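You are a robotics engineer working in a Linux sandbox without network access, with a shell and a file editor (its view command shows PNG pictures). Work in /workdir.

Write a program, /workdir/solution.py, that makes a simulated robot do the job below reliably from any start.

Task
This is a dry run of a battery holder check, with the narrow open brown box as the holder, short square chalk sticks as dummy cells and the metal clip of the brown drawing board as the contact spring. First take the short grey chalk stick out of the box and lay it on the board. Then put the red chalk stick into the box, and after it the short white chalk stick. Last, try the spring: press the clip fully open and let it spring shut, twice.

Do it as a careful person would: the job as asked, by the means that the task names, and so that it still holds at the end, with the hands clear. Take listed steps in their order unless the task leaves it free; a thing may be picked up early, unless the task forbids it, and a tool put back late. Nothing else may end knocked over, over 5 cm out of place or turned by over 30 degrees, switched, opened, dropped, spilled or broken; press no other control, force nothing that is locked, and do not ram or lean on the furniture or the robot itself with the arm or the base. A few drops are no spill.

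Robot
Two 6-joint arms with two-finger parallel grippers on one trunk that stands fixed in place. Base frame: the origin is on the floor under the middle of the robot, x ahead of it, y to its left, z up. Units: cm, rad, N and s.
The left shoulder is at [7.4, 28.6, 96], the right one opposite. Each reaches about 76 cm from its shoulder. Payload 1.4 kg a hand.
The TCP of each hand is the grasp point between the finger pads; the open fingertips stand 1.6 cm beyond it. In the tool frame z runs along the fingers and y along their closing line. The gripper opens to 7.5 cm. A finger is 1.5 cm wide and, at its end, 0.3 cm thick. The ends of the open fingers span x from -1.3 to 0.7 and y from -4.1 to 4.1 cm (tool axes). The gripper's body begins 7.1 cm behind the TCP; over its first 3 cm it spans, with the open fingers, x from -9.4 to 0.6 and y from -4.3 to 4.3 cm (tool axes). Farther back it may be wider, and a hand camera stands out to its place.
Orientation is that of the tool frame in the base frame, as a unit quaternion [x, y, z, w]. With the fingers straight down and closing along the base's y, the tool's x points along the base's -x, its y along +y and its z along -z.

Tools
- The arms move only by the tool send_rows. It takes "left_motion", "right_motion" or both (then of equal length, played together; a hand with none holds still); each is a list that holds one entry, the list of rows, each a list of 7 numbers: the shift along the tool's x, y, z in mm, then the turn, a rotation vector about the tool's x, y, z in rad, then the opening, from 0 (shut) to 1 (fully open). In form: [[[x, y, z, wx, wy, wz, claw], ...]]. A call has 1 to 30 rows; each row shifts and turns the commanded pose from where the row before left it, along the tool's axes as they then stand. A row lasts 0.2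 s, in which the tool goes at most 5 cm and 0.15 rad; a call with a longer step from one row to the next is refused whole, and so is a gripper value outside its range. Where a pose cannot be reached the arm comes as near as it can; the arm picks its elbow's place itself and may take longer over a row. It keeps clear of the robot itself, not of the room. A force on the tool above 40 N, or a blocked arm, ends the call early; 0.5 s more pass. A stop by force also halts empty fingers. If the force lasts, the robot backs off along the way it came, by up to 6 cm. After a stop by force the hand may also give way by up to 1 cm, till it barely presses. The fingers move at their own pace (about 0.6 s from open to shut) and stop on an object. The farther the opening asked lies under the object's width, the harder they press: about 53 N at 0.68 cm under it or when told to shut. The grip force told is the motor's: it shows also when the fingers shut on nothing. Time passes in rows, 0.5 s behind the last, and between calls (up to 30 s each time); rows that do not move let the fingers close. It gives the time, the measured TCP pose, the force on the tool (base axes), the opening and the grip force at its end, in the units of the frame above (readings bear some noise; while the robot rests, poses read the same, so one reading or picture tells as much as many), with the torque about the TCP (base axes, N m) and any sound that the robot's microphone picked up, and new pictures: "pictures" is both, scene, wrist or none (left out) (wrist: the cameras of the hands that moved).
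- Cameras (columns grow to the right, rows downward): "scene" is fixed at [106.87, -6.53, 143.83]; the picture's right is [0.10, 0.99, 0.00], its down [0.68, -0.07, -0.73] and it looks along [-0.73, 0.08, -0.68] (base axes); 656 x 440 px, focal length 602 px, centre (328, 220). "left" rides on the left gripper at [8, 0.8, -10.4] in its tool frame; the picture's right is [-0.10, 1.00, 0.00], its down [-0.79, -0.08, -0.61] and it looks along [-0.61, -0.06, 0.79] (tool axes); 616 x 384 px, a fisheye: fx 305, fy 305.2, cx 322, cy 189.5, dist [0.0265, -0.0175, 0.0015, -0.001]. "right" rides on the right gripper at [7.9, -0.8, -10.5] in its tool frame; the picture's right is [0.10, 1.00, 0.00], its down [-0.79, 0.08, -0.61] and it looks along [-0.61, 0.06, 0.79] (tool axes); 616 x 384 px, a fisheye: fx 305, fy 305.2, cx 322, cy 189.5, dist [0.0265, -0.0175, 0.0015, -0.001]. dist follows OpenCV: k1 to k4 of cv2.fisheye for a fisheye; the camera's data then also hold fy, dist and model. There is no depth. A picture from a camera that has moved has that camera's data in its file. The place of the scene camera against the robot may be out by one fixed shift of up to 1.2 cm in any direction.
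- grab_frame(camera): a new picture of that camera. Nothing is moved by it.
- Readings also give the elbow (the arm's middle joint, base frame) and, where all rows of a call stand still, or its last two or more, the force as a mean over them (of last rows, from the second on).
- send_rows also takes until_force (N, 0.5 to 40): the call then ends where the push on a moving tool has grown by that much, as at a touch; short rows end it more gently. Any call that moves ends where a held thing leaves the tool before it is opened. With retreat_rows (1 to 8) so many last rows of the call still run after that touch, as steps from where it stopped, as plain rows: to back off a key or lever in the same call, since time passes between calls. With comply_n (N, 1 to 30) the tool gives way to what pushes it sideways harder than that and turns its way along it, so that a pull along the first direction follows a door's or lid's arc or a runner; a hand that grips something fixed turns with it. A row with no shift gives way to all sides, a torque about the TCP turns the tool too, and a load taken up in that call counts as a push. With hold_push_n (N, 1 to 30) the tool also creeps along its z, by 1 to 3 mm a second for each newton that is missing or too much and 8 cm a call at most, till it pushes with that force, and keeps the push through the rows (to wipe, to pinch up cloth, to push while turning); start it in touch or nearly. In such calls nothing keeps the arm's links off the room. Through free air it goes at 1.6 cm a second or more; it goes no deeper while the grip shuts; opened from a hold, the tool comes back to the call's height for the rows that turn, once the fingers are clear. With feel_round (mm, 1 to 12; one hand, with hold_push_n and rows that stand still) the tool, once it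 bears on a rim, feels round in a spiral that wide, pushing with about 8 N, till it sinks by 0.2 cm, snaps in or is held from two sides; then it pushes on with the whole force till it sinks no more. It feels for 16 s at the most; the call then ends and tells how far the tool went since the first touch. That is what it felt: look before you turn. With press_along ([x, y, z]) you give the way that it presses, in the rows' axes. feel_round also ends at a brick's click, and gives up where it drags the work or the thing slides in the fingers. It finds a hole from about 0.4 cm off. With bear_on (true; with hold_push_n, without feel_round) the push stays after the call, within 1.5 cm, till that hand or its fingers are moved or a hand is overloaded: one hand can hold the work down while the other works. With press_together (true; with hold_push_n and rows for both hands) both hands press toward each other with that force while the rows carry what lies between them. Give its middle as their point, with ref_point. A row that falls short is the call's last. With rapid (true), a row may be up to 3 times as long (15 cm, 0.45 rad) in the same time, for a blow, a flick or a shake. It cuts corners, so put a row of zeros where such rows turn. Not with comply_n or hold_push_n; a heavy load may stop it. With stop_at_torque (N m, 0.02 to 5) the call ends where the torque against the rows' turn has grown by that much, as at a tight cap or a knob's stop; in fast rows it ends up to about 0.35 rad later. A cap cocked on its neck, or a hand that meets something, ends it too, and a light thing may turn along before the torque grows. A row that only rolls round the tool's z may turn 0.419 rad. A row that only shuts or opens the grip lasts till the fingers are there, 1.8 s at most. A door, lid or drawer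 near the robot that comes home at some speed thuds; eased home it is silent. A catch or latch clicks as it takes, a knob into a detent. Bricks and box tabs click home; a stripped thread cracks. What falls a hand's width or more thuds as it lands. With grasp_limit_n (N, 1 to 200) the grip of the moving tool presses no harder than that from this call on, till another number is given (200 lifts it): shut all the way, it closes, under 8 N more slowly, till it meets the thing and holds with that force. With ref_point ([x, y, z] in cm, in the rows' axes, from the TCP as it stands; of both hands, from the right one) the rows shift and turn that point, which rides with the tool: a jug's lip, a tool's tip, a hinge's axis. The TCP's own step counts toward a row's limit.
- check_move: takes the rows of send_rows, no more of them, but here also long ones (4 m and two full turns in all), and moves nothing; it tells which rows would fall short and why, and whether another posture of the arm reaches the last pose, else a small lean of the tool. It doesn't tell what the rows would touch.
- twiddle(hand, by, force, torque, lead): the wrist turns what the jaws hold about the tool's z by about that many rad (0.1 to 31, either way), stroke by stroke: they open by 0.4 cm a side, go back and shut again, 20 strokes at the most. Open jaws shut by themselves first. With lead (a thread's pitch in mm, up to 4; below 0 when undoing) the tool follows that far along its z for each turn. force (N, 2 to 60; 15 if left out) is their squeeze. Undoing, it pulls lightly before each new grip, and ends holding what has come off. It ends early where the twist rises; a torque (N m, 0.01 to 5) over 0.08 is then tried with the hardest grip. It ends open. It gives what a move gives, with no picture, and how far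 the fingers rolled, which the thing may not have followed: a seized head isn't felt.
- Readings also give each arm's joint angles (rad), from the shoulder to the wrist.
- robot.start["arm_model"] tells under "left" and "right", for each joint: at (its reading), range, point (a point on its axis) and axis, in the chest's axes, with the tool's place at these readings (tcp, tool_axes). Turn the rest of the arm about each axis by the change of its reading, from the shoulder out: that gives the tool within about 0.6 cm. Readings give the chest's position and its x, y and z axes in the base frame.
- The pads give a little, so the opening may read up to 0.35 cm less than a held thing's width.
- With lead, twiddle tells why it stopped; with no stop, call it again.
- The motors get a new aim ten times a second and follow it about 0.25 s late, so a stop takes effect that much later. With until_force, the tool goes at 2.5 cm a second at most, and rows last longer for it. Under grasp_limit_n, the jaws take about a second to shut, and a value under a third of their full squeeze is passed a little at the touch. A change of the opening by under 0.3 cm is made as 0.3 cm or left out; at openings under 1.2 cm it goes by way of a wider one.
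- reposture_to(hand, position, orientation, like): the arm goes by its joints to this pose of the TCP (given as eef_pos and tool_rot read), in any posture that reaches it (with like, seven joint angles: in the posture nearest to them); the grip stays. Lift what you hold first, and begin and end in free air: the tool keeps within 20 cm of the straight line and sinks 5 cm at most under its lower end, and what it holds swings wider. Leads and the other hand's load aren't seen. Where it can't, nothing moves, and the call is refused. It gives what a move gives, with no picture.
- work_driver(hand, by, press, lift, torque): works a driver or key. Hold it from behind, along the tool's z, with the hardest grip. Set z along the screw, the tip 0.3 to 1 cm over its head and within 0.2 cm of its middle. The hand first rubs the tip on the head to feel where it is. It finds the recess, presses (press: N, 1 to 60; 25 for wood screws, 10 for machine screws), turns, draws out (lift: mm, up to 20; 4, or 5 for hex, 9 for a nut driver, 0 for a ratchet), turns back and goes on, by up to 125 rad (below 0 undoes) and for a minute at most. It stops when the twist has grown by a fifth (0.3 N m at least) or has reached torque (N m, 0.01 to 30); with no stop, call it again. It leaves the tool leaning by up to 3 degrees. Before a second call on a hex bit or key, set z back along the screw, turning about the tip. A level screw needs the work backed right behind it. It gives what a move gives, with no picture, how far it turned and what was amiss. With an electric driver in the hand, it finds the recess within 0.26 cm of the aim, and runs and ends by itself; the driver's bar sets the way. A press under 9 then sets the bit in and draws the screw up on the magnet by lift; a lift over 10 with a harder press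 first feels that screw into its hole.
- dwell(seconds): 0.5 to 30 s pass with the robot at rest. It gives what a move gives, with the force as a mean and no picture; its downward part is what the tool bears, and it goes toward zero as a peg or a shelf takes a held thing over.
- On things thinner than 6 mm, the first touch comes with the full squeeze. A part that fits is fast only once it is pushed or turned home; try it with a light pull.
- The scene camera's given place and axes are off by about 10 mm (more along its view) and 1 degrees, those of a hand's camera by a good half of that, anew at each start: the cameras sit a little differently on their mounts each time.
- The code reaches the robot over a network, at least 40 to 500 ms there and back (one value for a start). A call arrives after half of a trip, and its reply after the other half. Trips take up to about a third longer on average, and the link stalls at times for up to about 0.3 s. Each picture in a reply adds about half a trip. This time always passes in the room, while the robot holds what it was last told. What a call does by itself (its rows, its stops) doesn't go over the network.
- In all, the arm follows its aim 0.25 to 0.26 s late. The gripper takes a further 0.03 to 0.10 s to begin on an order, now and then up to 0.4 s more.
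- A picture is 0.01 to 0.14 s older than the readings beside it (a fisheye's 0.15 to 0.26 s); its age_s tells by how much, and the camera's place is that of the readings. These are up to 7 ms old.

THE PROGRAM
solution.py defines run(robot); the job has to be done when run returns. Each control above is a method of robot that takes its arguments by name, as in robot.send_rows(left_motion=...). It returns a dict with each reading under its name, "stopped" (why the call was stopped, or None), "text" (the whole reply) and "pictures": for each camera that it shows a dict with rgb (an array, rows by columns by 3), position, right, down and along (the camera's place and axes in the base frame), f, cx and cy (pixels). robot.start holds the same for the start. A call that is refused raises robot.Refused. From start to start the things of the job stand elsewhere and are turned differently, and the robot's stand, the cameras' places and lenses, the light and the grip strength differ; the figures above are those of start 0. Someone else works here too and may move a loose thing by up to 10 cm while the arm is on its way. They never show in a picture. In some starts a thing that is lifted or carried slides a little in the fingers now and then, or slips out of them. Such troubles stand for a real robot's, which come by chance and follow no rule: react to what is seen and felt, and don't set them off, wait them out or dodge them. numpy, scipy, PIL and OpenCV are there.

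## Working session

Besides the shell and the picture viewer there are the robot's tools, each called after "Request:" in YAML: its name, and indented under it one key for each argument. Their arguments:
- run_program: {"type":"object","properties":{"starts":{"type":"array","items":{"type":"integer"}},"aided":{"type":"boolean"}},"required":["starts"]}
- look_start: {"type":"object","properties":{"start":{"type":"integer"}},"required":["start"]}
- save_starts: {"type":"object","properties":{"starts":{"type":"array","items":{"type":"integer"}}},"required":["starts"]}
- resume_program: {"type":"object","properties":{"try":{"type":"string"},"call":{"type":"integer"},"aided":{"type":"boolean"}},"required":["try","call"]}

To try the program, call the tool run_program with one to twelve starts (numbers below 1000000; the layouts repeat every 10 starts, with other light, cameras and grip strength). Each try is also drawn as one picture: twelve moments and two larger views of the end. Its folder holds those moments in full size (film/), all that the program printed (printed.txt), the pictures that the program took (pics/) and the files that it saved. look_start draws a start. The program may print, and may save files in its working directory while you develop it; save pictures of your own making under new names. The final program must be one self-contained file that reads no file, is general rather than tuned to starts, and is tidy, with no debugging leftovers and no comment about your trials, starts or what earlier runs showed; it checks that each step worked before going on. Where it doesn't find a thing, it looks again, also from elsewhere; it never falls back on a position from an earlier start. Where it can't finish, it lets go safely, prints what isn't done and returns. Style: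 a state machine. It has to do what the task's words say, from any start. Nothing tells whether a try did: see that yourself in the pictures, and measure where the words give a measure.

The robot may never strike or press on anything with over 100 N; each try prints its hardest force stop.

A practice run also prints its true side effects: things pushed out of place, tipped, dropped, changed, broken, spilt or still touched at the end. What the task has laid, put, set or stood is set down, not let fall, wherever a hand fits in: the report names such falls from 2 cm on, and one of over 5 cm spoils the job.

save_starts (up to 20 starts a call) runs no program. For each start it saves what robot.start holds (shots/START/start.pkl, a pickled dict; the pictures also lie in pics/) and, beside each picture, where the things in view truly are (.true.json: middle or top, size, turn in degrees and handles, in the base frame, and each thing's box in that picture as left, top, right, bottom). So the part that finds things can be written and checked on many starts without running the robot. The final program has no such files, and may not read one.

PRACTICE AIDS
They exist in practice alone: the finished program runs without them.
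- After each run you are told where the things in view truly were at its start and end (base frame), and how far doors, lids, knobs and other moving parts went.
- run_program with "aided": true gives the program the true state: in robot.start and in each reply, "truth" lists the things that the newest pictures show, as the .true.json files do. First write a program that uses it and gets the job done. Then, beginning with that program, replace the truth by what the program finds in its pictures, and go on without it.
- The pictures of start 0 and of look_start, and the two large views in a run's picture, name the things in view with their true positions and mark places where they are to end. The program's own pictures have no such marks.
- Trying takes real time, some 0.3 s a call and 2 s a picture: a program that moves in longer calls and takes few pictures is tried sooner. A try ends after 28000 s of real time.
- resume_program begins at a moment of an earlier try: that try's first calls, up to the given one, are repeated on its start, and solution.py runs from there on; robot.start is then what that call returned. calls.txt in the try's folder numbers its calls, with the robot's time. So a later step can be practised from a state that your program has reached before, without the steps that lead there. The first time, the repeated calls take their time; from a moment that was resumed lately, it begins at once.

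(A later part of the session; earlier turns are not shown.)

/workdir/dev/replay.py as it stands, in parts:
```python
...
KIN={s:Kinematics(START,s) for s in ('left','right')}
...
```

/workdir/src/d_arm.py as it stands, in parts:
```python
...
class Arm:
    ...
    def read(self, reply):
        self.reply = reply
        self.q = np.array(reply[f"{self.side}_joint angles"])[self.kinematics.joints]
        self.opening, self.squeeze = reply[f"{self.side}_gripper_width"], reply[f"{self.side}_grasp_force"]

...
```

```bash
cd /workdir && cat src/f_job.py; cat dev/debug.py; cat dev/replay.py; cat dev/build.sh dev/brief.sh dev/log.sh
```

```text
# --------------------------------------------------------------------------------------- job

REVIEW, PRESS = "look over the sticks", "press the clip fully open and let it spring shut"


class Job:
    """The state machine: each state is a method that returns the next one, or None at the end."""

    TRIES = 10

    def __init__(self, robot):
        self.robot = robot
        kinematics = {side: Kinematics(robot.start, side) for side in ("left", "right")}
        self.survey = Survey(kinematics)
        self.arms = {side: Arm(robot, side, self.survey) for side in kinematics}
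        self.bench = Bench(self.survey)
        self.arm = self.arms["right"]
        self.agenda = [GREY, RED, WHITE, REVIEW, PRESS, PRESS, REVIEW]
        self.kind = self.grip = self.target = None
        self.setbacks = 0

    def run(self):
        state = self.begin
        while state:
            try:
                state = state()
            except (Setback, self.robot.Refused) as reason:
                print(f"Setback in {state.__name__}: {reason}")
                self.setbacks += 1
                state = self.recover if self.setbacks <= self.TRIES else self.give_up

    # States of the job as a whole.

    def begin(self):
        for arm in self.arms.values():
            arm.park()
        self.survey.begin(View(self.robot.grab_frame(camera="scene")["pictures"]["scene"]))
        for kind in (BOARD, BOX):
            self.bench.discover(self.survey.scene, kind, WORK_MIDDLE, WORK_HALF_SIZE)
        box = self.bench.things.get(BOX)
        self.calibrate(box.foot + [-8, -5, 0] if box else WORK_MIDDLE + [0, -18, 0])
        for kind in (BOARD, BOX, *STICKS):
            self.bench.things.pop(kind, None)
            for view in self.survey.views:
                if self.bench.discover(view, kind, WORK_MIDDLE, WORK_HALF_SIZE):
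                    break
        return self.choose_step

    def choose_step(self):
        if not self.agenda:
            return self.finish
        if self.agenda[0] in STICKS:
            self.kind = self.agenda[0]
            return self.find_stick
        return self.review if self.agenda[0] == REVIEW else self.find_clip

    def tick_off(self):
        del self.agenda[0]
        self.setbacks = 0
        return self.choose_step

    def review(self):
        """Puts every stick that the scene camera does not plainly show in its place back on the agenda."""
        scene = self.overview()
        for kind in STICKS:
            near = self.bench.things.get(kind, self.bench.things.get(HOMES[kind]))
            if near:
                self.bench.discover(scene, kind, near.foot, 5)
        self.agenda[1:1] = [kind for kind in STICKS if not (kind in self.bench.confirmed and self.bench.in_place(kind))]
        DEBUG("review", *self.bench.things.values(), len(self.agenda))
        return self.tick_off

    def recover(self):
        """Takes the job up again where it stands: with the stick if it is still held, else with a free hand."""
        if self.bench.held and HOMES[self.kind] in self.bench.things and self.setbacks % 3:
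            self.arm.rise(self.level_over(self.arm.tip, self.arm.tip), speed=4.0)
            with suppress(Setback):
                self.look_at_hold()
                return self.carry
        self.let_go()
        return self.choose_step if self.survey.knows("right") else self.begin

    def finish(self):
        for arm in self.arms.values():
            arm.park()
        print("The job is done.")

    def give_up(self):
        with suppress(Setback, self.robot.Refused):
            self.let_go()
            self.arm.park()
        for step in self.agenda:
            print("Not done:", f"take the {step.name} to the {HOMES[step].name}" if step in STICKS else step)

    # States that move a stick.

    def find_stick(self):
        self.take_arm(self.arms["right"])
        if HOMES[self.kind] not in self.bench.things:
            self.inspect(HOMES[self.kind])
        self.inspect(self.kind)
        return self.tick_off if self.bench.in_place(self.kind) else self.align_with_stick

    def align_with_stick(self):
        self.known(HOMES[self.kind])
        self.grip = plan_grip(self.arm, self.bench, self.known(self.kind))
        for _ in range(4):
            hover = self.grip.stance.moved(LOW_HOVER * UP)
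            hover = hover.at_height(max(hover.tip[2], self.level_over(hover.tip, hover.tip)))
            self.arm.travel(hover, self.survey.table_z + HIGH_HOVER, speed=8.0, opening=self.grip.opening)
            self.look()
            self.grip = plan_grip(self.arm, self.bench, self.seen(self.kind))
            if self.arm.is_over(self.grip.stance):
                return self.grasp
        raise Setback(f"the hand does not come to rest over the {self.kind.name}")

    def grasp(self):
        self.arm.claw = self.grip.opening
        if self.arm.touch_down(self.grip.stance) > 0.9:
            raise Setback(f"the fingers do not get down beside the {self.kind.name}")
        self.arm.let_up()
        self.arm.pinch()
        if self.arm.squeeze < HOLD_FORCE:
            raise Setback(f"the fingers do not take hold of the {self.kind.name}")
        self.bench.held = self.kind
        return self.lift

    def lift(self):
        self.arm.rise(self.level_over(self.arm.tip, self.arm.tip), speed=4.0)
        self.look_at_hold()
        return self.carry

    def carry(self):
        home, view = HOMES[self.kind], None
        plan = plan_onto_board if home is BOARD else plan_into_box
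        for _ in range(5):
            self.known(home)
            self.target = plan(self.arm, self.bench, self.kind, self.grip)
            if view and self.arm.is_over(self.target):
                if self.bench.shows_home(view, self.kind, self.target.tip):
                    return self.set_down
                del self.bench.things[home]
                raise Setback(f"the {home.name} is not seen under the hand")
            level = self.level_over(self.arm.tip, self.target.tip)
            self.arm.travel(self.target.at_height(self.level_over(self.target.tip, self.target.tip)), level, speed=8.0)
            view = self.look_at_hold()
        raise Setback(f"the hand does not come to rest over the {home.name}")

    def set_down(self):
        if self.arm.touch_down(self.target) > 1.0:
            raise Setback(f"the {self.kind.name} does not get down to the {HOMES[self.kind].name}")
        self.release()
        return self.check_laid

    def check_laid(self):
        self.inspect(self.kind)
        if not self.bench.in_place(self.kind):
            raise Setback(f"the {self.kind.name} does not lie where it should")
        return self.tick_off

    # States that try the clip.

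    def find_clip(self):
        self.take_arm(self.arms["left"])
        if BOARD not in self.bench.things:
            self.inspect(BOARD)
        self.calibrate(self.known(BOARD).world([BOARD.length / 2, 0, 0]))
        for attempt in range(5):
            self.target = plan_press(self.arm, self.seen(BOARD) if attempt else self.known(BOARD))
            if attempt and self.arm.is_over(self.target):
                return self.press_clip
            self.arm.travel(self.target.moved(2.5 * UP), self.survey.table_z + HIGH_HOVER, speed=8.0, opening=0.0)
            self.look()
        raise Setback("the hand does not come to rest over the clip")

    def press_clip(self):
        """Presses ever harder till the jaw has risen and rises no more. A press cut short counts if it went all the way."""
        board = self.known(BOARD)
        self.arm.touch_down(self.target)
        top, shut, rises = self.target.at_height(self.arm.tip[2]), jaw_height(self.arm.picture(), board), [0.0, 0.0]
        with suppress(Setback):
            for force in PRESS_FORCES:
                sunk = top.tip[2] - self.arm.tip[2]
                if sunk > CLIP_STROKE[1] + 0.9:
                    break
                outward = CLIP_STROKE[0] * ramp(sunk, -0.3, CLIP_STROKE[1])
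                self.arm.bear(top.moved(outward * unit(board.yaw) - sunk * UP), force)
                rises.append(max(rises[-1], jaw_height(self.arm.picture(), board) - shut))
                DEBUG("press", force, board.local(self.arm.tip), rises[-1], self.arm.reply["left_force"])
                if rises[-1] > 0.7 * JAW_RISE and rises[-1] - rises[-3] < 0.1:
                    return self.release_clip
        if rises[-1] < 0.87 * JAW_RISE:
            raise Setback("the clip does not open fully")
        return self.release_clip

    def release_clip(self):
        self.arm.go(self.target.moved(2.5 * UP), speed=20.0)
        height = jaw_height(self.look(), self.known(BOARD))
        DEBUG("released", height)
        if not abs(height - JAW_SHUT) < 0.6:
            raise Setback("the clip is not seen shut")
        return self.tick_off

    # Looking.

    def look(self):
        view = self.arm.surveyed_picture()
        self.bench.update(view)
        DEBUG("look", view, self)
        return view

    def known(self, kind):
        if kind not in self.bench.things:
            raise Setback(f"the {kind.name} is not where it was")
        return self.bench.things[kind]

    def seen(self, kind):
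        if kind not in self.bench.confirmed:
            self.bench.things.pop(kind, None)
        return self.known(kind)

    def overview(self):
        """A scene picture with the arms out of the way, in which the board and the box are found anew."""
        self.arm.park()
        scene = self.survey.scene_view(self.robot.grab_frame(camera="scene")["pictures"]["scene"])
        self.bench.confirmed.clear()
        for kind in (BOARD, BOX):
            self.bench.discover(scene, kind, WORK_MIDDLE, WORK_HALF_SIZE)
        return scene

    def look_down_on(self, point, height, turned=0.0):
        kinematics = self.arm.kinematics
        heading = kinematics.bearing(point) + turned
        tip = np.r_[point[:2], self.survey.table_z + height] - 0.4 * height * unit(heading)
        tip += (np.clip(kinematics.radius(tip), *LOOKING_RADII) - kinematics.radius(tip)) * unit(kinematics.bearing(tip))
        self.arm.travel(Stance(tip, heading), self.survey.table_z + HIGH_HOVER, opening=FULL_OPENING)
        return self.look()

    def calibrate(self, point):
        """Takes pictures around a point till the arm and its camera are well known."""
        for shift, height, turned in CALIBRATION_VIEWS:
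            if self.survey.knows(self.arm.side):
                return
            self.look_down_on(point + np.multiply(shift, [1, self.arm.outside, 1]), height, turned * self.arm.outside)
        if not self.survey.knows(self.arm.side):
            raise Setback(f"the {self.arm.side} hand's pictures do not match the scene")

    def inspect(self, kind):
        """Sees a thing from close by, searching the table for it if it is not where it was."""
        for point, turned in self.places_to_look(kind):
            view = self.look_down_on(point, max(HIGH_HOVER, kind.length / 2), turned)
            if self.bench.discover(view, kind, point, 14):
                return
            self.bench.things.pop(kind, None)
        raise Setback(f"the {kind.name} is not to be seen")

    def places_to_look(self, kind):
        """Its last known place, then what the scene camera suggests, then all these and the table from the sides."""
        places = [self.bench.things[kind].foot] if kind in self.bench.things else []
        yield from ((place, 0.0) for place in places)
        hints = [thing.foot for thing in self.bench.sightings(self.overview(), kind, WORK_MIDDLE, WORK_HALF_SIZE)]
        yield from ((place, 0.0) for place in hints)
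        yield from itertools.product(places + hints[:1], (1.0, -1.0))
        yield from itertools.product([WORK_MIDDLE + [0, y, 0] for y in (-28, -14, 0, 14)], (0.7, -0.7))

    def look_at_hold(self):
        """Checks by feel or by sight that the stick is still held, and sees how far it has slid along the fingers."""
        view, heading = self.look(), self.arm.stance.heading
        tip = view.tcp + view.tool @ TIP
        expected = Thing(self.kind, tip + self.grip.ahead * unit(heading), heading)
        stick = fit(view, expected, 1.2)
        visible = stick.score > SURE and stick.seen > 0.2
        DEBUG("hold", stick, expected.local(stick.foot), self.grip.ahead, self.arm.squeeze)
        self.bench.things[self.kind] = expected
        if self.arm.squeeze < HOLD_FORCE and not (visible and np.linalg.norm(stick.foot - expected.foot) < 0.6):
            self.bench.held = None
            raise Setback(f"the {self.kind.name} has slipped out of the fingers")
        if visible:
            self.grip = replace(self.grip, ahead=(stick.foot - tip) @ unit(heading))
        return view

    # Handling.

    def take_arm(self, arm):
        if arm is not self.arm:
            self.arm.park()
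            self.arm = arm

    def level_over(self, start, end):
        """The lowest height at which a held stick clears the box and the clip between two points."""
        way = np.linspace(start, end, 40)
        near_clip = any(part.inset(way).max() > -3.5 for part in self.bench.clip_parts()[1:])
        return self.survey.table_z + (OVER_CLIP if near_clip else LOW_HOVER)

    def release(self):
        heading = self.arm.stance.heading
        self.bench.things[self.kind] = Thing(self.kind, self.arm.tip + self.grip.ahead * unit(heading), heading)
        self.bench.held = None
        self.arm.let_up()
        self.arm.set_opening(LOOSE_OPENING)
        self.arm.rise(self.survey.table_z + LOW_HOVER, speed=4.0)

    def let_go(self):
        """Sets down what the hand holds, right where it is, and lifts the hand into free air."""
        if self.bench.held:
            here = replace(self.arm.stance, tip=self.arm.tip)
            self.arm.touch_down(here.resting_on(self.bench.support_z(here.tip), STICK_SIDE))
            self.release()
        elif self.arm.opening > 0.1:
            self.arm.set_opening(max(self.arm.opening, LOOSE_OPENING))
        self.arm.rise(self.survey.table_z + HIGH_HOVER, speed=6.0)


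def run(robot):
    Job(robot).run()


# ---- development only
import pickle, time
np.set_printoptions(precision=2,suppress=True,linewidth=220)
OUT=open('out.txt','w'); VIEWS=[]
NAMES={'willow charcoal box':BOX,'grey pastel stick':GREY,'sanguine pastel stick':RED,'white pastel stick':WHITE,'drawing board':BOARD}
def say(*a): print(*a,file=OUT,flush=True)
def show(t): return '%s %.1f %.1f y%.0f s%.2f v%.2f'%(t.kind.name[:4],t.foot[0],t.foot[1],np.degrees(t.yaw),t.score,t.seen)
def DEBUG(tag,*a):
    if tag=='look':
        view,job=a; S=job.survey
        say('  look#%d t%.0f'%(len(VIEWS),job.arm.reply['time_s']),job.arm.tip-[0,0,S.table_z],'err',job.arm.tip-job.arm.stance.tip,'m',[len(m[2]) for k,m in S.matches.items() if k[0] is view],'tz %.2f'%S.table_z,'|',' | '.join(show(t) for t in job.bench.things.values()))
        tr=[t for t in job.arm.reply.get('truth',[]) if t['name'] in NAMES and 'centre' in t]
        if tr: say('      true:',' | '.join('%s %s y%s t%s'%(t['name'][:4],t['centre'],t['yaw'],t.get('tilt')) for t in tr))
        VIEWS.append(dict(pic=job.arm.reply['pictures'][view.side],side=view.side,q=view.q,opening=view.opening,place=view.place,axes=view.axes,tcp=view.tcp,tool=view.tool,table_z=S.table_z,things={t.kind.name:(t.foot,t.yaw,t.score) for t in job.bench.things.values()},truth=tr,held=job.bench.held and job.bench.held.name))
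    else: say('  ',tag,*[show(x) if isinstance(x,Thing) else np.round(x,2) for x in a])
STATE=['']
def _wrap(name):
    f=getattr(Job,name)
    def g(self):
        STATE[0]=name; a=self.arm; say(name,self.kind and self.kind.name,'t%.0f'%a.reply['time_s'],'tip',a.tip-[0,0,self.survey.table_z],'w',a.opening,a.squeeze,'hpr',np.degrees([a.stance.heading,a.stance.pitch,a.stance.roll]),'F',a.reply[a.side+'_force'])
        try: return f(self)
        except Exception as e: say('  !!',repr(e)); raise
    g.__name__=name; setattr(Job,name,g)
for _n in "begin choose_step recover finish give_up find_stick align_with_stick grasp lift carry set_down check_laid review find_clip press_clip release_clip".split(): _wrap(_n)
SENDS=[]
_send=Arm.send
def send(self,aims,**o):
    try: _send(self,aims,**o)
    finally:
        r=self.reply; SENDS.append(dict(side=self.side,t=r['time_s'],aim=self.aim,q=self.q,F=r[self.side+'_force'],M=r[self.side+'_wrist_torque'],w=self.opening,sq=self.squeeze,tip=self.tip-[0,0,self.survey.table_z],off=self.offsets.copy(),stopped=r['stopped'],text=r['text'],state=STATE[0],truth=[t for t in r.get('truth',[]) if 'clip' in t['name'] or t['name'] in NAMES]))
Arm.send=send
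_run=run
def run(robot):
    try: _run(robot)
    finally: pickle.dump(VIEWS,open('views.pkl','wb')); pickle.dump(SENDS,open('sends.pkl','wb'))
import pickle,sys,glob,numpy as np,cv2
src=''.join(open(f'/workdir/src/{n}.py').read()+'\n\n' for n in ('a_geometry','b_views','c_things','d_arm','e_bench'))
exec(src)
DEBUG=lambda *a:None
np.set_printoptions(precision=2,suppress=True,linewidth=220)
KINDS={k.name:k for k in (GREY,RED,WHITE,BOX,BOARD)}
def show(t): return '%s %.2f %.2f y%.0f s%.2f v%.2f'%(t.kind.name[:4],t.foot[0],t.foot[1],np.degrees(t.yaw),t.score,t.seen)
class FS:
    pass
START=pickle.load(open('/workdir/shots/0/start.pkl','rb'))
KIN={s:Kinematics(START,s) for s in ('left','right')}
def load(run):
    return pickle.load(open(glob.glob(f'/workdir/runs/{run}*/views.pkl')[0],'rb'))
def mk(d):
    v=View(d['pic'],d['side'],d['q'],d['opening']); v.place,v.axes,v.tcp,v.tool=d['place'],d['axes'],d['tcp'],d['tool']; v.mask_hand()
    S=FS(); S.table_z=d['table_z']; S.kinematics=KIN
    b=Bench(S); b.things={KINDS[n]:Thing(KINDS[n],f,y,s) for n,(f,y,s) in d['things'].items()}
    return v,b
def sends(run):
    return pickle.load(open(glob.glob(f'/workdir/runs/{run}*/sends.pkl')[0],'rb'))
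import json
from PIL import Image
NM={'willow charcoal box':BOX,'grey pastel stick':GREY,'sanguine pastel stick':RED,'white pastel stick':WHITE}
def scene_pic(run,i=1):
    f=sorted(glob.glob(f'/workdir/runs/{run}*/pics/*_scene.png'))[i]; d=json.load(open(f[:-3]+'json')); d['rgb']=np.array(Image.open(f).convert('RGB'))
    if 'f' not in d: print(d.keys())
    return d
#!/bin/bash
cd /workdir; cat src/a_geometry.py <(echo; echo) src/b_views.py <(echo; echo) src/c_things.py src/d_arm.py "$@" > solution.py
#!/bin/bash
# the telling lines of runs: brief.sh RUN
for d in /workdir/runs/$1*; do echo "== $(basename $d)"; grep -v "true:" $d/out.txt | sed -e 's/ stick//' -e 's/  */ /g' -e 's/\[ /[/g' -e 's/ \]/]/g' | grep "${2:-!!}" | cut -c1-${3:-130}; done
#!/bin/bash
# compact view of a run's log: log.sh RUN [first,last] [width]
grep -v "true:" /workdir/runs/$1*/out.txt | sed -e 's/ stick//' -e 's/  */ /g' -e 's/\[ /[/g' -e 's/ \]/]/g' -e 's/ F \[.*//' -e 's/ m \[[^]]*\]//' | cut -c1-${3:-150} | sed -n "${2:-1,400}p"
```

View /workdir/start0/pics/000_scene.png

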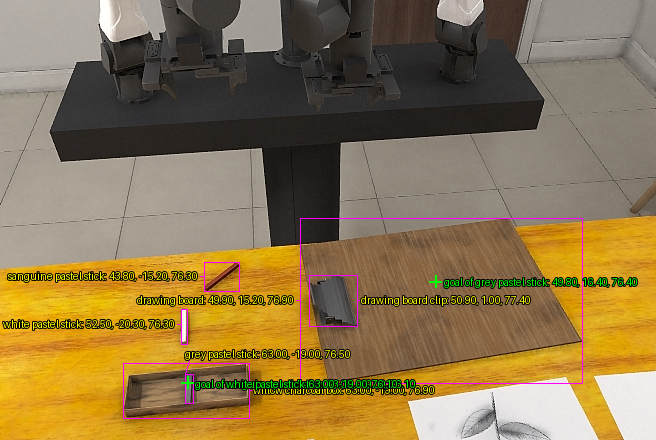

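```bash
cd /workdir && dev/log.sh 038_start31 1,140 190; ls runs | tail -30
```

```text
begin None t0 tip [28.3 -17.19 20.75] w 7.5 0.1 hpr [0. 0. 0.]
 look#0 t11 [40.04 -20.55 14.54] err [0.63 0.67 -0.75] tz 75.70 | boar 45.3 14.6 y-89 s1.00 v0.58 | box 58.2 -12.7 y89 s0.99 v1.00
 look#1 t15 [48.5 -20.09 11.22] err [-0.18 -0.28 0.07] tz 75.55 | boar 45.3 14.6 y-89 s1.00 v0.58 | box 58.6 -14.1 y89 s1.00 v0.66
 look#2 t20 [50.23 -18.02 7.82] err [-0.16 0.18 -0.04] tz 75.69 | boar 45.3 14.6 y-89 s1.00 v0.58 | box 58.7 -14.2 y90 s1.00 v0.86
choose_step None t20 tip [50.23 -18.02 7.82] w 7.5 0.0 hpr [-27.79 0. 0.]
find_stick grey t20 tip [50.23 -18.02 7.82] w 7.5 0.0 hpr [-27.79 0. 0.]
 look#3 t25 [55.83 -15.43 6.92] err [-0.13 -0.41 -0.07] tz 75.70 | boar 44.9 12.9 y-87 s1.00 v0.34 | box 58.6 -14.2 y91 s0.98 v0.93 | grey 58.6 -14.2 y1 s1.00 v0.75 | red 41.6 -14.9 y22 s0.8
align_with_stick grey t25 tip [55.83 -15.43 6.92] w 7.5 0.0 hpr [16.69 0. 0.]
 look#4 t28 [58.84 -13.94 4.84] err [0.2 0.25 0.35] tz 75.59 | boar 44.9 12.9 y-87 s1.00 v0.34 | box 58.6 -14.3 y90 s0.99 v1.00 | grey 58.6 -14.3 y0 s1.00 v0.72 | red 41.6 -14.9 y22 s0.82 v1
grasp grey t28 tip [58.84 -13.94 4.84] w 2.82 0.1 hpr [0.53 24.06 0.]
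lift grey t42 tip [58.5 -14.09 0.59] w 0.63 2.7 hpr [0.24 24.06 0.]
 look#5 t45 [58.62 -14.34 3.8] err [0.12 -0.25 -0.24] tz 75.55 | boar 44.9 12.9 y-87 s1.00 v0.34 | box 58.6 -14.3 y90 s0.98 v0.93 | grey 58.6 -14.3 y0 s1.00 v0.72 | red 41.6 -14.9 y22 s0.82 
 hold grey 58.9 -14.6 y-9 s0.91 v0.21 [0.28 -0.26 0.] 0.0 3.1
carry grey t45 tip [58.62 -14.34 3.8] w 0.63 3.1 hpr [0.24 24.06 0.]
 look#6 t51 [44.6 9.78 3.56] err [-0.21 0.09 -0.48] tz 75.51 | boar 44.4 13.6 y-87 s0.94 v0.44 | box 58.6 -14.3 y90 s0.98 v0.93 | grey 58.6 -14.3 y0 s0.00 v0.00 | red 41.6 -14.9 y22 s0.82 v1
 hold grey 44.3 9.5 y46 s1.00 v0.24 [-0.68 0.06 0.] 0.28 2.8
 brown 0.95 0.97
set_down grey t51 tip [44.6 9.78 3.56] w 0.63 2.8 hpr [45.64 24.06 0.]
check_laid grey t58 tip [44.69 9.71 3.65] w 1.23 0.1 hpr [45.36 24.06 0.]
 look#7 t60 [42.67 6.57 6.29] err [0.16 -0.66 -0.63] tz 75.58 | boar 44.9 12.3 y-88 s1.00 v0.55 | box 58.6 -14.6 y86 s0.93 v0.25 | grey 45.1 9.4 y46 s1.00 v1.00 | red 41.6 -14.9 y22 s0.82 v1
choose_step grey t60 tip [42.67 6.57 6.29] w 7.5 0.0 hpr [45.56 0. 0.]
find_stick red t60 tip [42.67 6.57 6.29] w 7.5 0.0 hpr [45.56 0. 0.]
 look#8 t65 [38.77 -15.9 7.05] err [-0.22 0.08 0.09] tz 75.62 | boar 45.0 12.4 y-87 s0.99 v0.38 | box 58.9 -14.7 y89 s0.98 v0.26 | grey 45.1 9.4 y46 s1.00 v1.00 | red 41.5 -15.5 y22 s0.97 v1
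align_with_stick red t65 tip [38.77 -15.9 7.05] w 7.5 0.0 hpr [23.02 0. 0.]
 look#9 t68 [41.32 -15.76 3.9] err [-0.21 -0.27 -0.06] tz 75.66 | boar 45.2 12.0 y-89 s1.00 v0.19 | box 59.0 -14.7 y90 s0.96 v0.21 | grey 45.1 9.4 y46 s1.00 v1.00 | red 41.5 -15.5 y22 s0.98 
grasp red t68 tip [41.32 -15.76 3.9] w 2.82 0.0 hpr [21.83 0. 0.]
lift red t74 tip [41.22 -15.58 -0.03] w 0.63 1.8 hpr [21.81 0. 0.]
 look#10 t77 [41.3 -15.62 3.9] err [0.07 -0.04 -0.07] tz 75.69 | boar 45.2 12.0 y-89 s1.00 v0.19 | box 58.8 -14.7 y92 s0.95 v0.25 | grey 45.1 9.4 y46 s1.00 v1.00 | red 41.5 -15.5 y22 s0.98 v
 hold red 41.6 -15.6 y21 s1.00 v0.31 [0.33 -0.07 0.] 0.0 1.5
carry red t77 tip [41.3 -15.62 3.9] w 0.63 1.5 hpr [21.81 0. 0.]
 look#11 t84 [58.87 -17.21 3.53] err [-0.24 0.38 -0.48] tz 75.68 | boar 45.2 12.0 y-89 s1.00 v0.19 | box 58.5 -14.6 y90 s1.00 v0.54 | grey 45.1 9.4 y46 s1.00 v1.00 | red 41.3 -15.6 y22 s0.00
 hold red 58.8 -17.7 y-89 s0.99 v0.29 [0.13 -0.06 0.] 0.33 0.9
set_down red t84 tip [58.87 -17.21 3.53] w 0.63 0.9 hpr [-88.35 0. 10.31]
check_laid red t92 tip [58.77 -17.07 4.71] w 1.23 0.0 hpr [-89.99 0. 10.31]
 look#12 t97 [55.66 -18.83 6.52] err [-0.1 -0.36 -0.48] tz 75.69 | boar 44.8 12.4 y-87 s1.00 v0.25 | box 58.4 -14.7 y89 s0.99 v0.91 | grey 45.1 9.4 y46 s1.00 v1.00 | red 58.7 -17.8 y-90 s0.9
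choose_step red t97 tip [55.66 -18.83 6.52] w 7.47 0.0 hpr [13.04 0. 0.]
find_stick white t97 tip [55.66 -18.83 6.52] w 7.47 0.0 hpr [13.04 0. 0.]
 look#13 t100 [49.52 -16.91 7.1] err [-0.03 -0.09 0.14] tz 75.73 | boar 44.7 12.2 y-87 s1.00 v0.28 | box 58.4 -14.8 y92 s1.00 v0.69 | grey 45.1 9.4 y46 s1.00 v1.00 | red 58.7 -17.8 y91 s0.92
align_with_stick white t100 tip [49.52 -16.91 7.1] w 7.47 0.1 hpr [16.84 0. 0.]
 look#14 t105 [52.61 -15.71 4.39] err [0.35 0.31 0.28] tz 75.75 | boar 44.7 12.2 y-87 s1.00 v0.28 | box 58.4 -14.7 y90 s1.00 v0.62 | grey 45.1 9.4 y46 s1.00 v1.00 | red 58.7 -17.6 y86 s1.00 
grasp white t105 tip [52.61 -15.71 4.39] w 2.82 0.1 hpr [-37.53 3.44 3.44]
lift white t132 tip [52.05 -16.14 0.01] w 0.63 2.6 hpr [-37.19 3.44 3.44]
 look#15 t136 [52.21 -16.14 4.34] err [0.16 -0. 0.36] tz 75.77 | boar 44.7 12.2 y-87 s1.00 v0.28 | box 58.4 -14.7 y90 s1.00 v0.58 | grey 45.1 9.4 y46 s1.00 v1.00 | red 58.7 -17.6 y86 s1.00 v
 hold whit 52.3 -16.3 y-39 s0.94 v0.31 [0.18 -0.12 0.] 0.0 2.3
carry white t136 tip [52.21 -16.14 4.34] w 0.63 2.3 hpr [-37.19 3.44 3.44]
 look#16 t140 [57.87 -14.72 4.61] err [0.22 -0.22 0.58] tz 75.74 | boar 44.7 12.2 y-87 s1.00 v0.28 | box 58.3 -14.7 y89 s1.00 v0.55 | grey 45.1 9.4 y46 s1.00 v1.00 | red 58.7 -17.6 y86 s1.00
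 hold whit 57.7 -15.0 y-95 s0.63 v0.32 [0.06 -0.19 0.] 0.18 2.4
 look#17 t149 [58.44 -11.34 3.64] err [-0.42 -0.15 -0.38] tz 75.73 | boar 44.9 12.4 y-87 s1.00 v0.17 | box 58.4 -14.7 y90 s1.00 v0.58 | grey 45.1 9.4 y46 s1.00 v1.00 | red 58.6 -17.7 y89 s0.
 hold whit 58.3 -12.0 y90 s1.00 v0.40 [-0.91 0.08 0.] 0.24 2.6
 look#18 t152 [58.69 -10.07 3.81] err [-0.18 0.24 -0.24] tz 75.68 | boar 44.9 12.5 y-87 s1.00 v0.21 | box 58.4 -10.0 y90 s0.96 v0.52 | grey 45.1 9.4 y46 s1.00 v1.00 | red 58.6 -17.7 y89 s0.9
 hold whit 58.6 -10.8 y92 s1.00 v0.39 [-0.08 0.05 0.] -0.67 2.2
set_down white t152 tip [58.69 -10.07 3.81] w 0.63 2.2 hpr [89.94 20.63 -13.75]
check_laid white t161 tip [59.91 -9.2 5.1] w 1.23 0.1 hpr [89.82 13.75 -13.75]
 look#19 t166 [56.62 -10.91 6.93] err [0.31 0.3 -0.09] tz 75.66 | boar 44.8 12.3 y-87 s1.00 v0.36 | box 58.4 -14.6 y90 s0.90 v0.93 | grey 45.1 9.4 y46 s1.00 v1.00 | red 58.7 -17.7 y89 s0.95 
 look#20 t177 [55.97 -10.92 7.39] err [0.37 0.07 0.39] tz 75.66 | boar 44.8 12.3 y-87 s1.00 v0.37 | box 58.4 -14.6 y90 s0.89 v1.00 | grey 45.1 9.4 y46 s1.00 v1.00 | red 58.7 -17.7 y89 s0.96 
 look#21 t181 [57.81 -13.06 6.04] err [-0.53 -0.09 -0.99] tz 75.63 | boar 44.9 12.4 y-87 s0.99 v0.58 | box 58.4 -14.7 y89 s0.65 v0.74 | grey 45.1 9.4 y46 s1.00 v1.00 | red 58.6 -17.7 y89 s1.
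 !! Setback('the white does not lie where it should')
recover white t181 tip [57.81 -13.06 6.04] w 7.5 0.0 hpr [77.77 0. 0.]
choose_step white t184 tip [57.66 -13.08 6.91] w 7.5 0.0 hpr [77.77 0. 0.]
find_stick white t184 tip [57.66 -13.08 6.91] w 7.5 0.0 hpr [77.77 0. 0.]
 look#22 t187 [56.69 -10.41 6.85] err [0.03 0.02 -0.16] tz 75.62 | boar 44.8 12.3 y-87 s1.00 v0.36 | box 58.4 -14.6 y89 s0.89 v0.91 | grey 45.1 9.4 y46 s1.00 v1.00 | red 58.7 -17.7 y89 s0.94
 look#23 t199 [56.09 -11.22 7.19] err [0.48 -0.22 0.19] tz 75.62 | boar 44.8 12.3 y-87 s1.00 v0.37 | box 58.4 -14.6 y90 s0.89 v1.00 | grey 45.1 9.4 y46 s1.00 v1.00 | red 58.7 -17.7 y89 s0.95
 look#24 t203 [58.47 -12.02 6.37] err [-0.24 0.14 -0.65] tz 75.60 | boar 45.0 12.4 y-87 s1.00 v0.50 | box 58.4 -14.7 y90 s0.75 v0.71 | grey 45.1 9.4 y46 s1.00 v1.00 | red 58.7 -17.7 y89 s0.9
 look#25 t210 [57.09 -7.98 7.45] err [0.08 -0.21 0.43] tz 75.57 | boar 45.0 12.4 y-87 s1.00 v0.50 | box 58.5 -14.5 y90 s0.91 v0.77 | grey 45.1 9.4 y46 s1.00 v1.00 | red 58.8 -17.7 y88 s0.99 
choose_step white t210 tip [57.09 -7.98 7.45] w 7.5 0.1 hpr [-36.17 0. 0.]
review white t210 tip [57.09 -7.98 7.45] w 7.5 0.1 hpr [-36.17 0. 0.]
 review boar 44.8 12.4 y-87 s1.00 v0.59 box 58.5 -14.6 y90 s1.00 v1.00 grey 45.1 9.3 y45 s0.98 v1.00 red 58.7 -17.8 y89 s0.72 v1.00 whit 59.8 -10.0 y77 s1.00 v0.95 5
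choose_step white t215 tip [25.05 -40.03 21.35] w 7.5 0.1 hpr [0. 0. 0.]
find_stick white t215 tip [25.05 -40.03 21.35] w 7.5 0.1 hpr [0. 0. 0.]
 look#26 t221 [57.5 -10.53 7.74] err [0.34 0.43 0.73] tz 75.57 | boar 44.9 12.4 y-87 s1.00 v0.35 | box 58.4 -14.6 y89 s0.85 v0.80 | grey 45.1 9.3 y45 s0.98 v1.00 | red 58.7 -17.7 y89 s0.96 v
 look#27 t232 [55.86 -10.95 7.27] err [0.21 0.05 0.27] tz 75.56 | boar 44.9 12.3 y-87 s1.00 v0.37 | box 58.4 -14.6 y90 s0.89 v1.00 | grey 45.1 9.3 y45 s0.98 v1.00 | red 58.7 -17.7 y89 s0.94 
 look#28 t237 [58.85 -12.68 6.52] err [-0.34 0.03 -0.5] tz 75.54 | boar 44.9 12.3 y-87 s1.00 v0.37 | box 58.4 -14.7 y89 s0.62 v0.71 | grey 45.1 9.3 y45 s0.98 v1.00 | red 58.7 -17.7 y89 s0.99
align_with_stick white t237 tip [58.85 -12.68 6.52] w 7.5 0.1 hpr [77.71 0. 0.]
 look#29 t241 [59.73 -9.67 5.48] err [0.47 -0.28 0.89] tz 75.53 | boar 45.0 12.4 y-87 s1.00 v0.21 | box 58.5 -14.6 y90 s0.86 v0.56 | grey 45.1 9.3 y45 s0.98 v1.00 | red 58.7 -17.7 y89 s0.99 
grasp white t241 tip [59.73 -9.67 5.48] w 1.56 0.1 hpr [90.17 13.75 -17.19]
lift white t251 tip [59.08 -9.65 0.52] w 0.69 3.6 hpr [92.03 13.75 -17.19]
 !! Setback('stopped in row 4 (right hand): the held thing left the tool; the commanded pose is now the measured one')
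recover white t252 tip [58.83 -9.66 2.37] w 0.63 0.7 hpr [92.03 13.75 -17.19]
 look#30 t254 [58.82 -9.69 3.79] err [-0.01 -0.03 -0.22] tz 75.52 | boar 45.0 12.4 y-87 s1.00 v0.16 | box 58.5 -14.6 y90 s1.00 v0.51 | grey 45.1 9.3 y45 s0.98 v1.00 | red 58.7 -17.7 y89 s0.9
 hold whit 58.7 -10.6 y94 s1.00 v0.47 [-0.91 0.11 0.] 0.0 0.5
choose_step white t257 tip [58.9 -9.75 7.45] w 1.23 0.1 hpr [92.03 13.75 -17.19]
find_stick white t257 tip [58.9 -9.75 7.45] w 1.23 0.1 hpr [92.03 13.75 -17.19]
 look#31 t262 [56.19 -10.28 6.82] err [-0.02 0.41 -0.18] tz 75.52 | boar 44.9 12.4 y-87 s1.00 v0.37 | box 58.5 -14.6 y90 s1.00 v0.97 | grey 45.1 9.3 y45 s0.98 v1.00 | red 58.7 -17.7 y89 s0.9
choose_step white t262 tip [56.19 -10.28 6.82] w 7.5 0.2 hpr [21.03 0. 0.]
find_clip white t262 tip [56.19 -10.28 6.82] w 7.5 0.2 hpr [21.03 0. 0.]
 look#32 t272 [37.13 1.1 14.37] err [0.8 0.08 -0.63] tz 75.53 | boar 44.8 12.3 y-87 s1.00 v0.39 | box 58.5 -14.6 y90 s1.00 v0.97 | grey 45.0 9.3 y46 s1.00 v1.00 | red 58.7 -17.7 y89 s0.94 v1
 look#33 t277 [46.21 -2.59 10.79] err [0.19 0.15 -0.19] tz 75.54 | boar 44.9 12.3 y-88 s1.00 v0.24 | box 58.3 -14.7 y89 s1.00 v0.55 | grey 45.0 9.3 y46 s1.00 v1.00 | red 58.7 -17.7 y89 s0.94
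 look#34 t284 [44.82 -3.12 6.76] err [-0.65 0.13 -1.23] tz 75.55 | boar 44.7 12.3 y-88 s1.00 v0.27 | box 58.4 -14.5 y92 s0.96 v0.47 | grey 45.0 9.4 y46 s1.00 v1.00 | red 58.7 -17.7 y89 s0.94
 look#35 t290 [46.07 -4.98 5.41] err [0.66 -0.02 -0.3] tz 75.59 | boar 44.9 12.3 y-87 s1.00 v0.19 | box 58.3 -14.5 y90 s1.00 v1.00 | grey 45.0 9.4 y46 s1.00 v1.00 | red 58.7 -17.7 y89 s0.94 
press_clip white t290 tip [46.07 -4.98 5.41] w 0.0 41.6 hpr [-87.52 10.31 3.44]
 press 8.0 [17.16 -0.15 3.28] 0.0 [-3.9 4.7 7.7]
 press 11.0 [17.19 -0.15 3.18] 0.0 [-0.3 0.1 11.3]
 press 14.0 [17.49 -0.24 2.61] 0.29 [0.4 -1.1 12.3]
 press 17.0 [17.9 -0.25 1.89] 1.16 [1.2 -0.9 15.]
 press 20.0 [17.94 -0.32 1.72] 1.16 [1.7 -0.4 20.5]
 press 23.0 [17.92 -0.34 1.63] 1.16 [-3.1 1.8 23.2]
release_clip white t306 tip [45.32 -5.6 1.63] w 0.0 41.3 hpr [-87.49 10.31 3.44]
 look#36 t308 [45.49 -4.62 4.84] err [-0.15 0.29 -0.88] tz 75.62 | boar 44.9 12.3 y-88 s1.00 v0.21 | box 58.2 -14.5 y90 s1.00 v1.00 | grey 45.0 9.4 y46 s1.00 v1.00 | red 58.7 -17.7 y89 s0.94
 released 1.32
choose_step white t308 tip [45.49 -4.62 4.84] w 0.0 41.5 hpr [-87.49 10.31 3.44]
find_clip white t308 tip [45.49 -4.62 4.84] w 0.0 41.5 hpr [-87.49 10.31 3.44]
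 look#37 t311 [45.4 -4.78 5.21] err [-0.24 0.11 -0.52] tz 75.64 | boar 44.9 12.3 y-88 s1.00 v0.19 | box 58.2 -14.5 y90 s1.00 v1.00 | grey 45.0 9.4 y46 s1.00 v1.00 | red 58.7 -17.7 y89 s0.94 
press_clip white t311 tip [45.4 -4.78 5.21] w 0.0 41.5 hpr [-87.57 10.31 3.44]
 press 8.0 [17.27 -0.12 3.16] 0.0 [-3.9 4. 7.9]
 press 11.0 [17.42 -0.22 2.94] 0.0 [2.5 -3.9 10.9]
 press 14.0 [17.68 -0.19 2.49] 0.43 [-0.5 -0.2 12.9]
 press 17.0 [18. -0.28 1.71] 1.24 [-2.5 2.7 13.4]
 press 20.0 [18.18 -0.41 1.62] 1.24 [0.8 0.5 19.3]
 press 23.0 [18.08 -0.51 1.42] 1.24 [1.1 0. 22.3]
release_clip white t328 tip [45.12 -5.75 1.42] w 0.0 41.4 hpr [-87.54 10.31 3.44]
 look#38 t330 [45.59 -4.76 5.01] err [-0.01 0.14 -0.72] tz 75.67 | boar 44.8 12.3 y-88 s1.00 v0.20 | box 58.2 -14.5 y90 s1.00 v1.00 | grey 45.0 9.4 y46 s1.00 v1.00 | red 58.7 -17.7 y89 s0.94
 released 1.34
choose_step white t330 tip [45.59 -4.76 5.01] w 0.0 41.7 hpr [-87.54 10.31 3.44]
review white t330 tip [45.59 -4.76 5.01] w 0.0 41.7 hpr [-87.54 10.31 3.44]
 review boar 44.7 12.3 y-87 s1.00 v0.59 box 58.3 -14.6 y89 s1.00 v1.00 grey 44.9 9.3 y45 s0.98 v1.00 red 58.7 -17.4 y89 s0.88 v1.00 whit 59.8 -10.2 y94 s1.00 v0.90 2
choose_step white t336 tip [25.02 39.86 21.31] w 7.5 0.1 hpr [0. 0. 0.]
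find_stick white t336 tip [25.02 39.86 21.31] w 7.5 0.1 hpr [0. 0. 0.]
 look#39 t342 [57.32 -11.41 6.87] err [0.16 -0.21 -0.14] tz 75.66 | boar 44.7 12.4 y-88 s1.00 v0.34 | box 58.2 -14.6 y88 s1.00 v0.86 | grey 44.9 9.3 y45 s0.98 v1.00 | red 58.5 -17.7 y89 s0.9
choose_step white t342 tip [57.32 -11.41 6.87] w 7.5 0.1 hpr [20.17 0. 0.]
finish white t342 tip [57.32 -11.41 6.87] w 7.5 0.1 hpr [20.17 0. 0.]
030_start3
030_start4
031_start3
032_start3
033_start3
034_start2
034_start4
034_start8
035_start5
035_start6
035_start7
035_start9
036_start15
036_start16
036_start17
036_start19
037_start20
037_start21
037_start22
037_start23
037_start24
037_start28
038_start30
038_start31
038_start32
038_start33
038_start45
038_start46
038_start47
038_start59
```

```bash
cd /workdir && cat dev/v6.py; python dev/v6.py box 038_start31:17 038_start31:18; python - <<'E'
exec(open('dev/replay.py').read())
print(KIN['right'].low,KIN['right'].high)
E
```

```text
exec(open('/workdir/dev/replay.py').read())
# v6.py kind run:i ...
kind={'box':BOX,'board':BOARD,'grey':GREY,'red':RED,'white':WHITE}[sys.argv[1]]
cols=[]
for a in sys.argv[2:]:
    run,i=a.split(':'); i=int(i); V=load(run); v,b=mk(V[i]); _,b0=mk(V[i-1])
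    old=b0.things.get(kind) or b.things[kind]; new=b.refit(v,old,1.2); print(a,show(scored(v,old,b.things.get(BOX) if kind in STICKS else None)),'->',show(new))
    im=v.rgb.copy()
    for t,c in ((old,(0,255,0)),(new,(255,0,255))):
        for x,y in v.project(outline(v,t)[0]): cv2.circle(im,(int(x),int(y)),0,c,-1)
    c=np.uint8(np.dstack([v.colours[kind.colour]*255*(0.3+0.7*v.shown)]*3))
    x=int(np.clip(v.project(new.foot)[0]-160,0,616-320)); s=np.s_[:300,x:x+320]
    cols.append(np.vstack([im[s],c[s]]))
cv2.imwrite('tmp/a.png',np.hstack(cols)[...,::-1])
038_start31:17 box 58.26 -14.68 y89 s1.00 v0.63 -> box 58.37 -14.73 y90 s1.00 v0.59
038_start31:18 box 58.37 -14.73 y90 s0.60 v0.53 -> box 58.40 -14.78 y90 s0.60 v0.54
[-2.53 -1.49  0.6  -1.49  0.08 -2.01] [2.97 2.01 3.   1.49 3.06 2.01]
```

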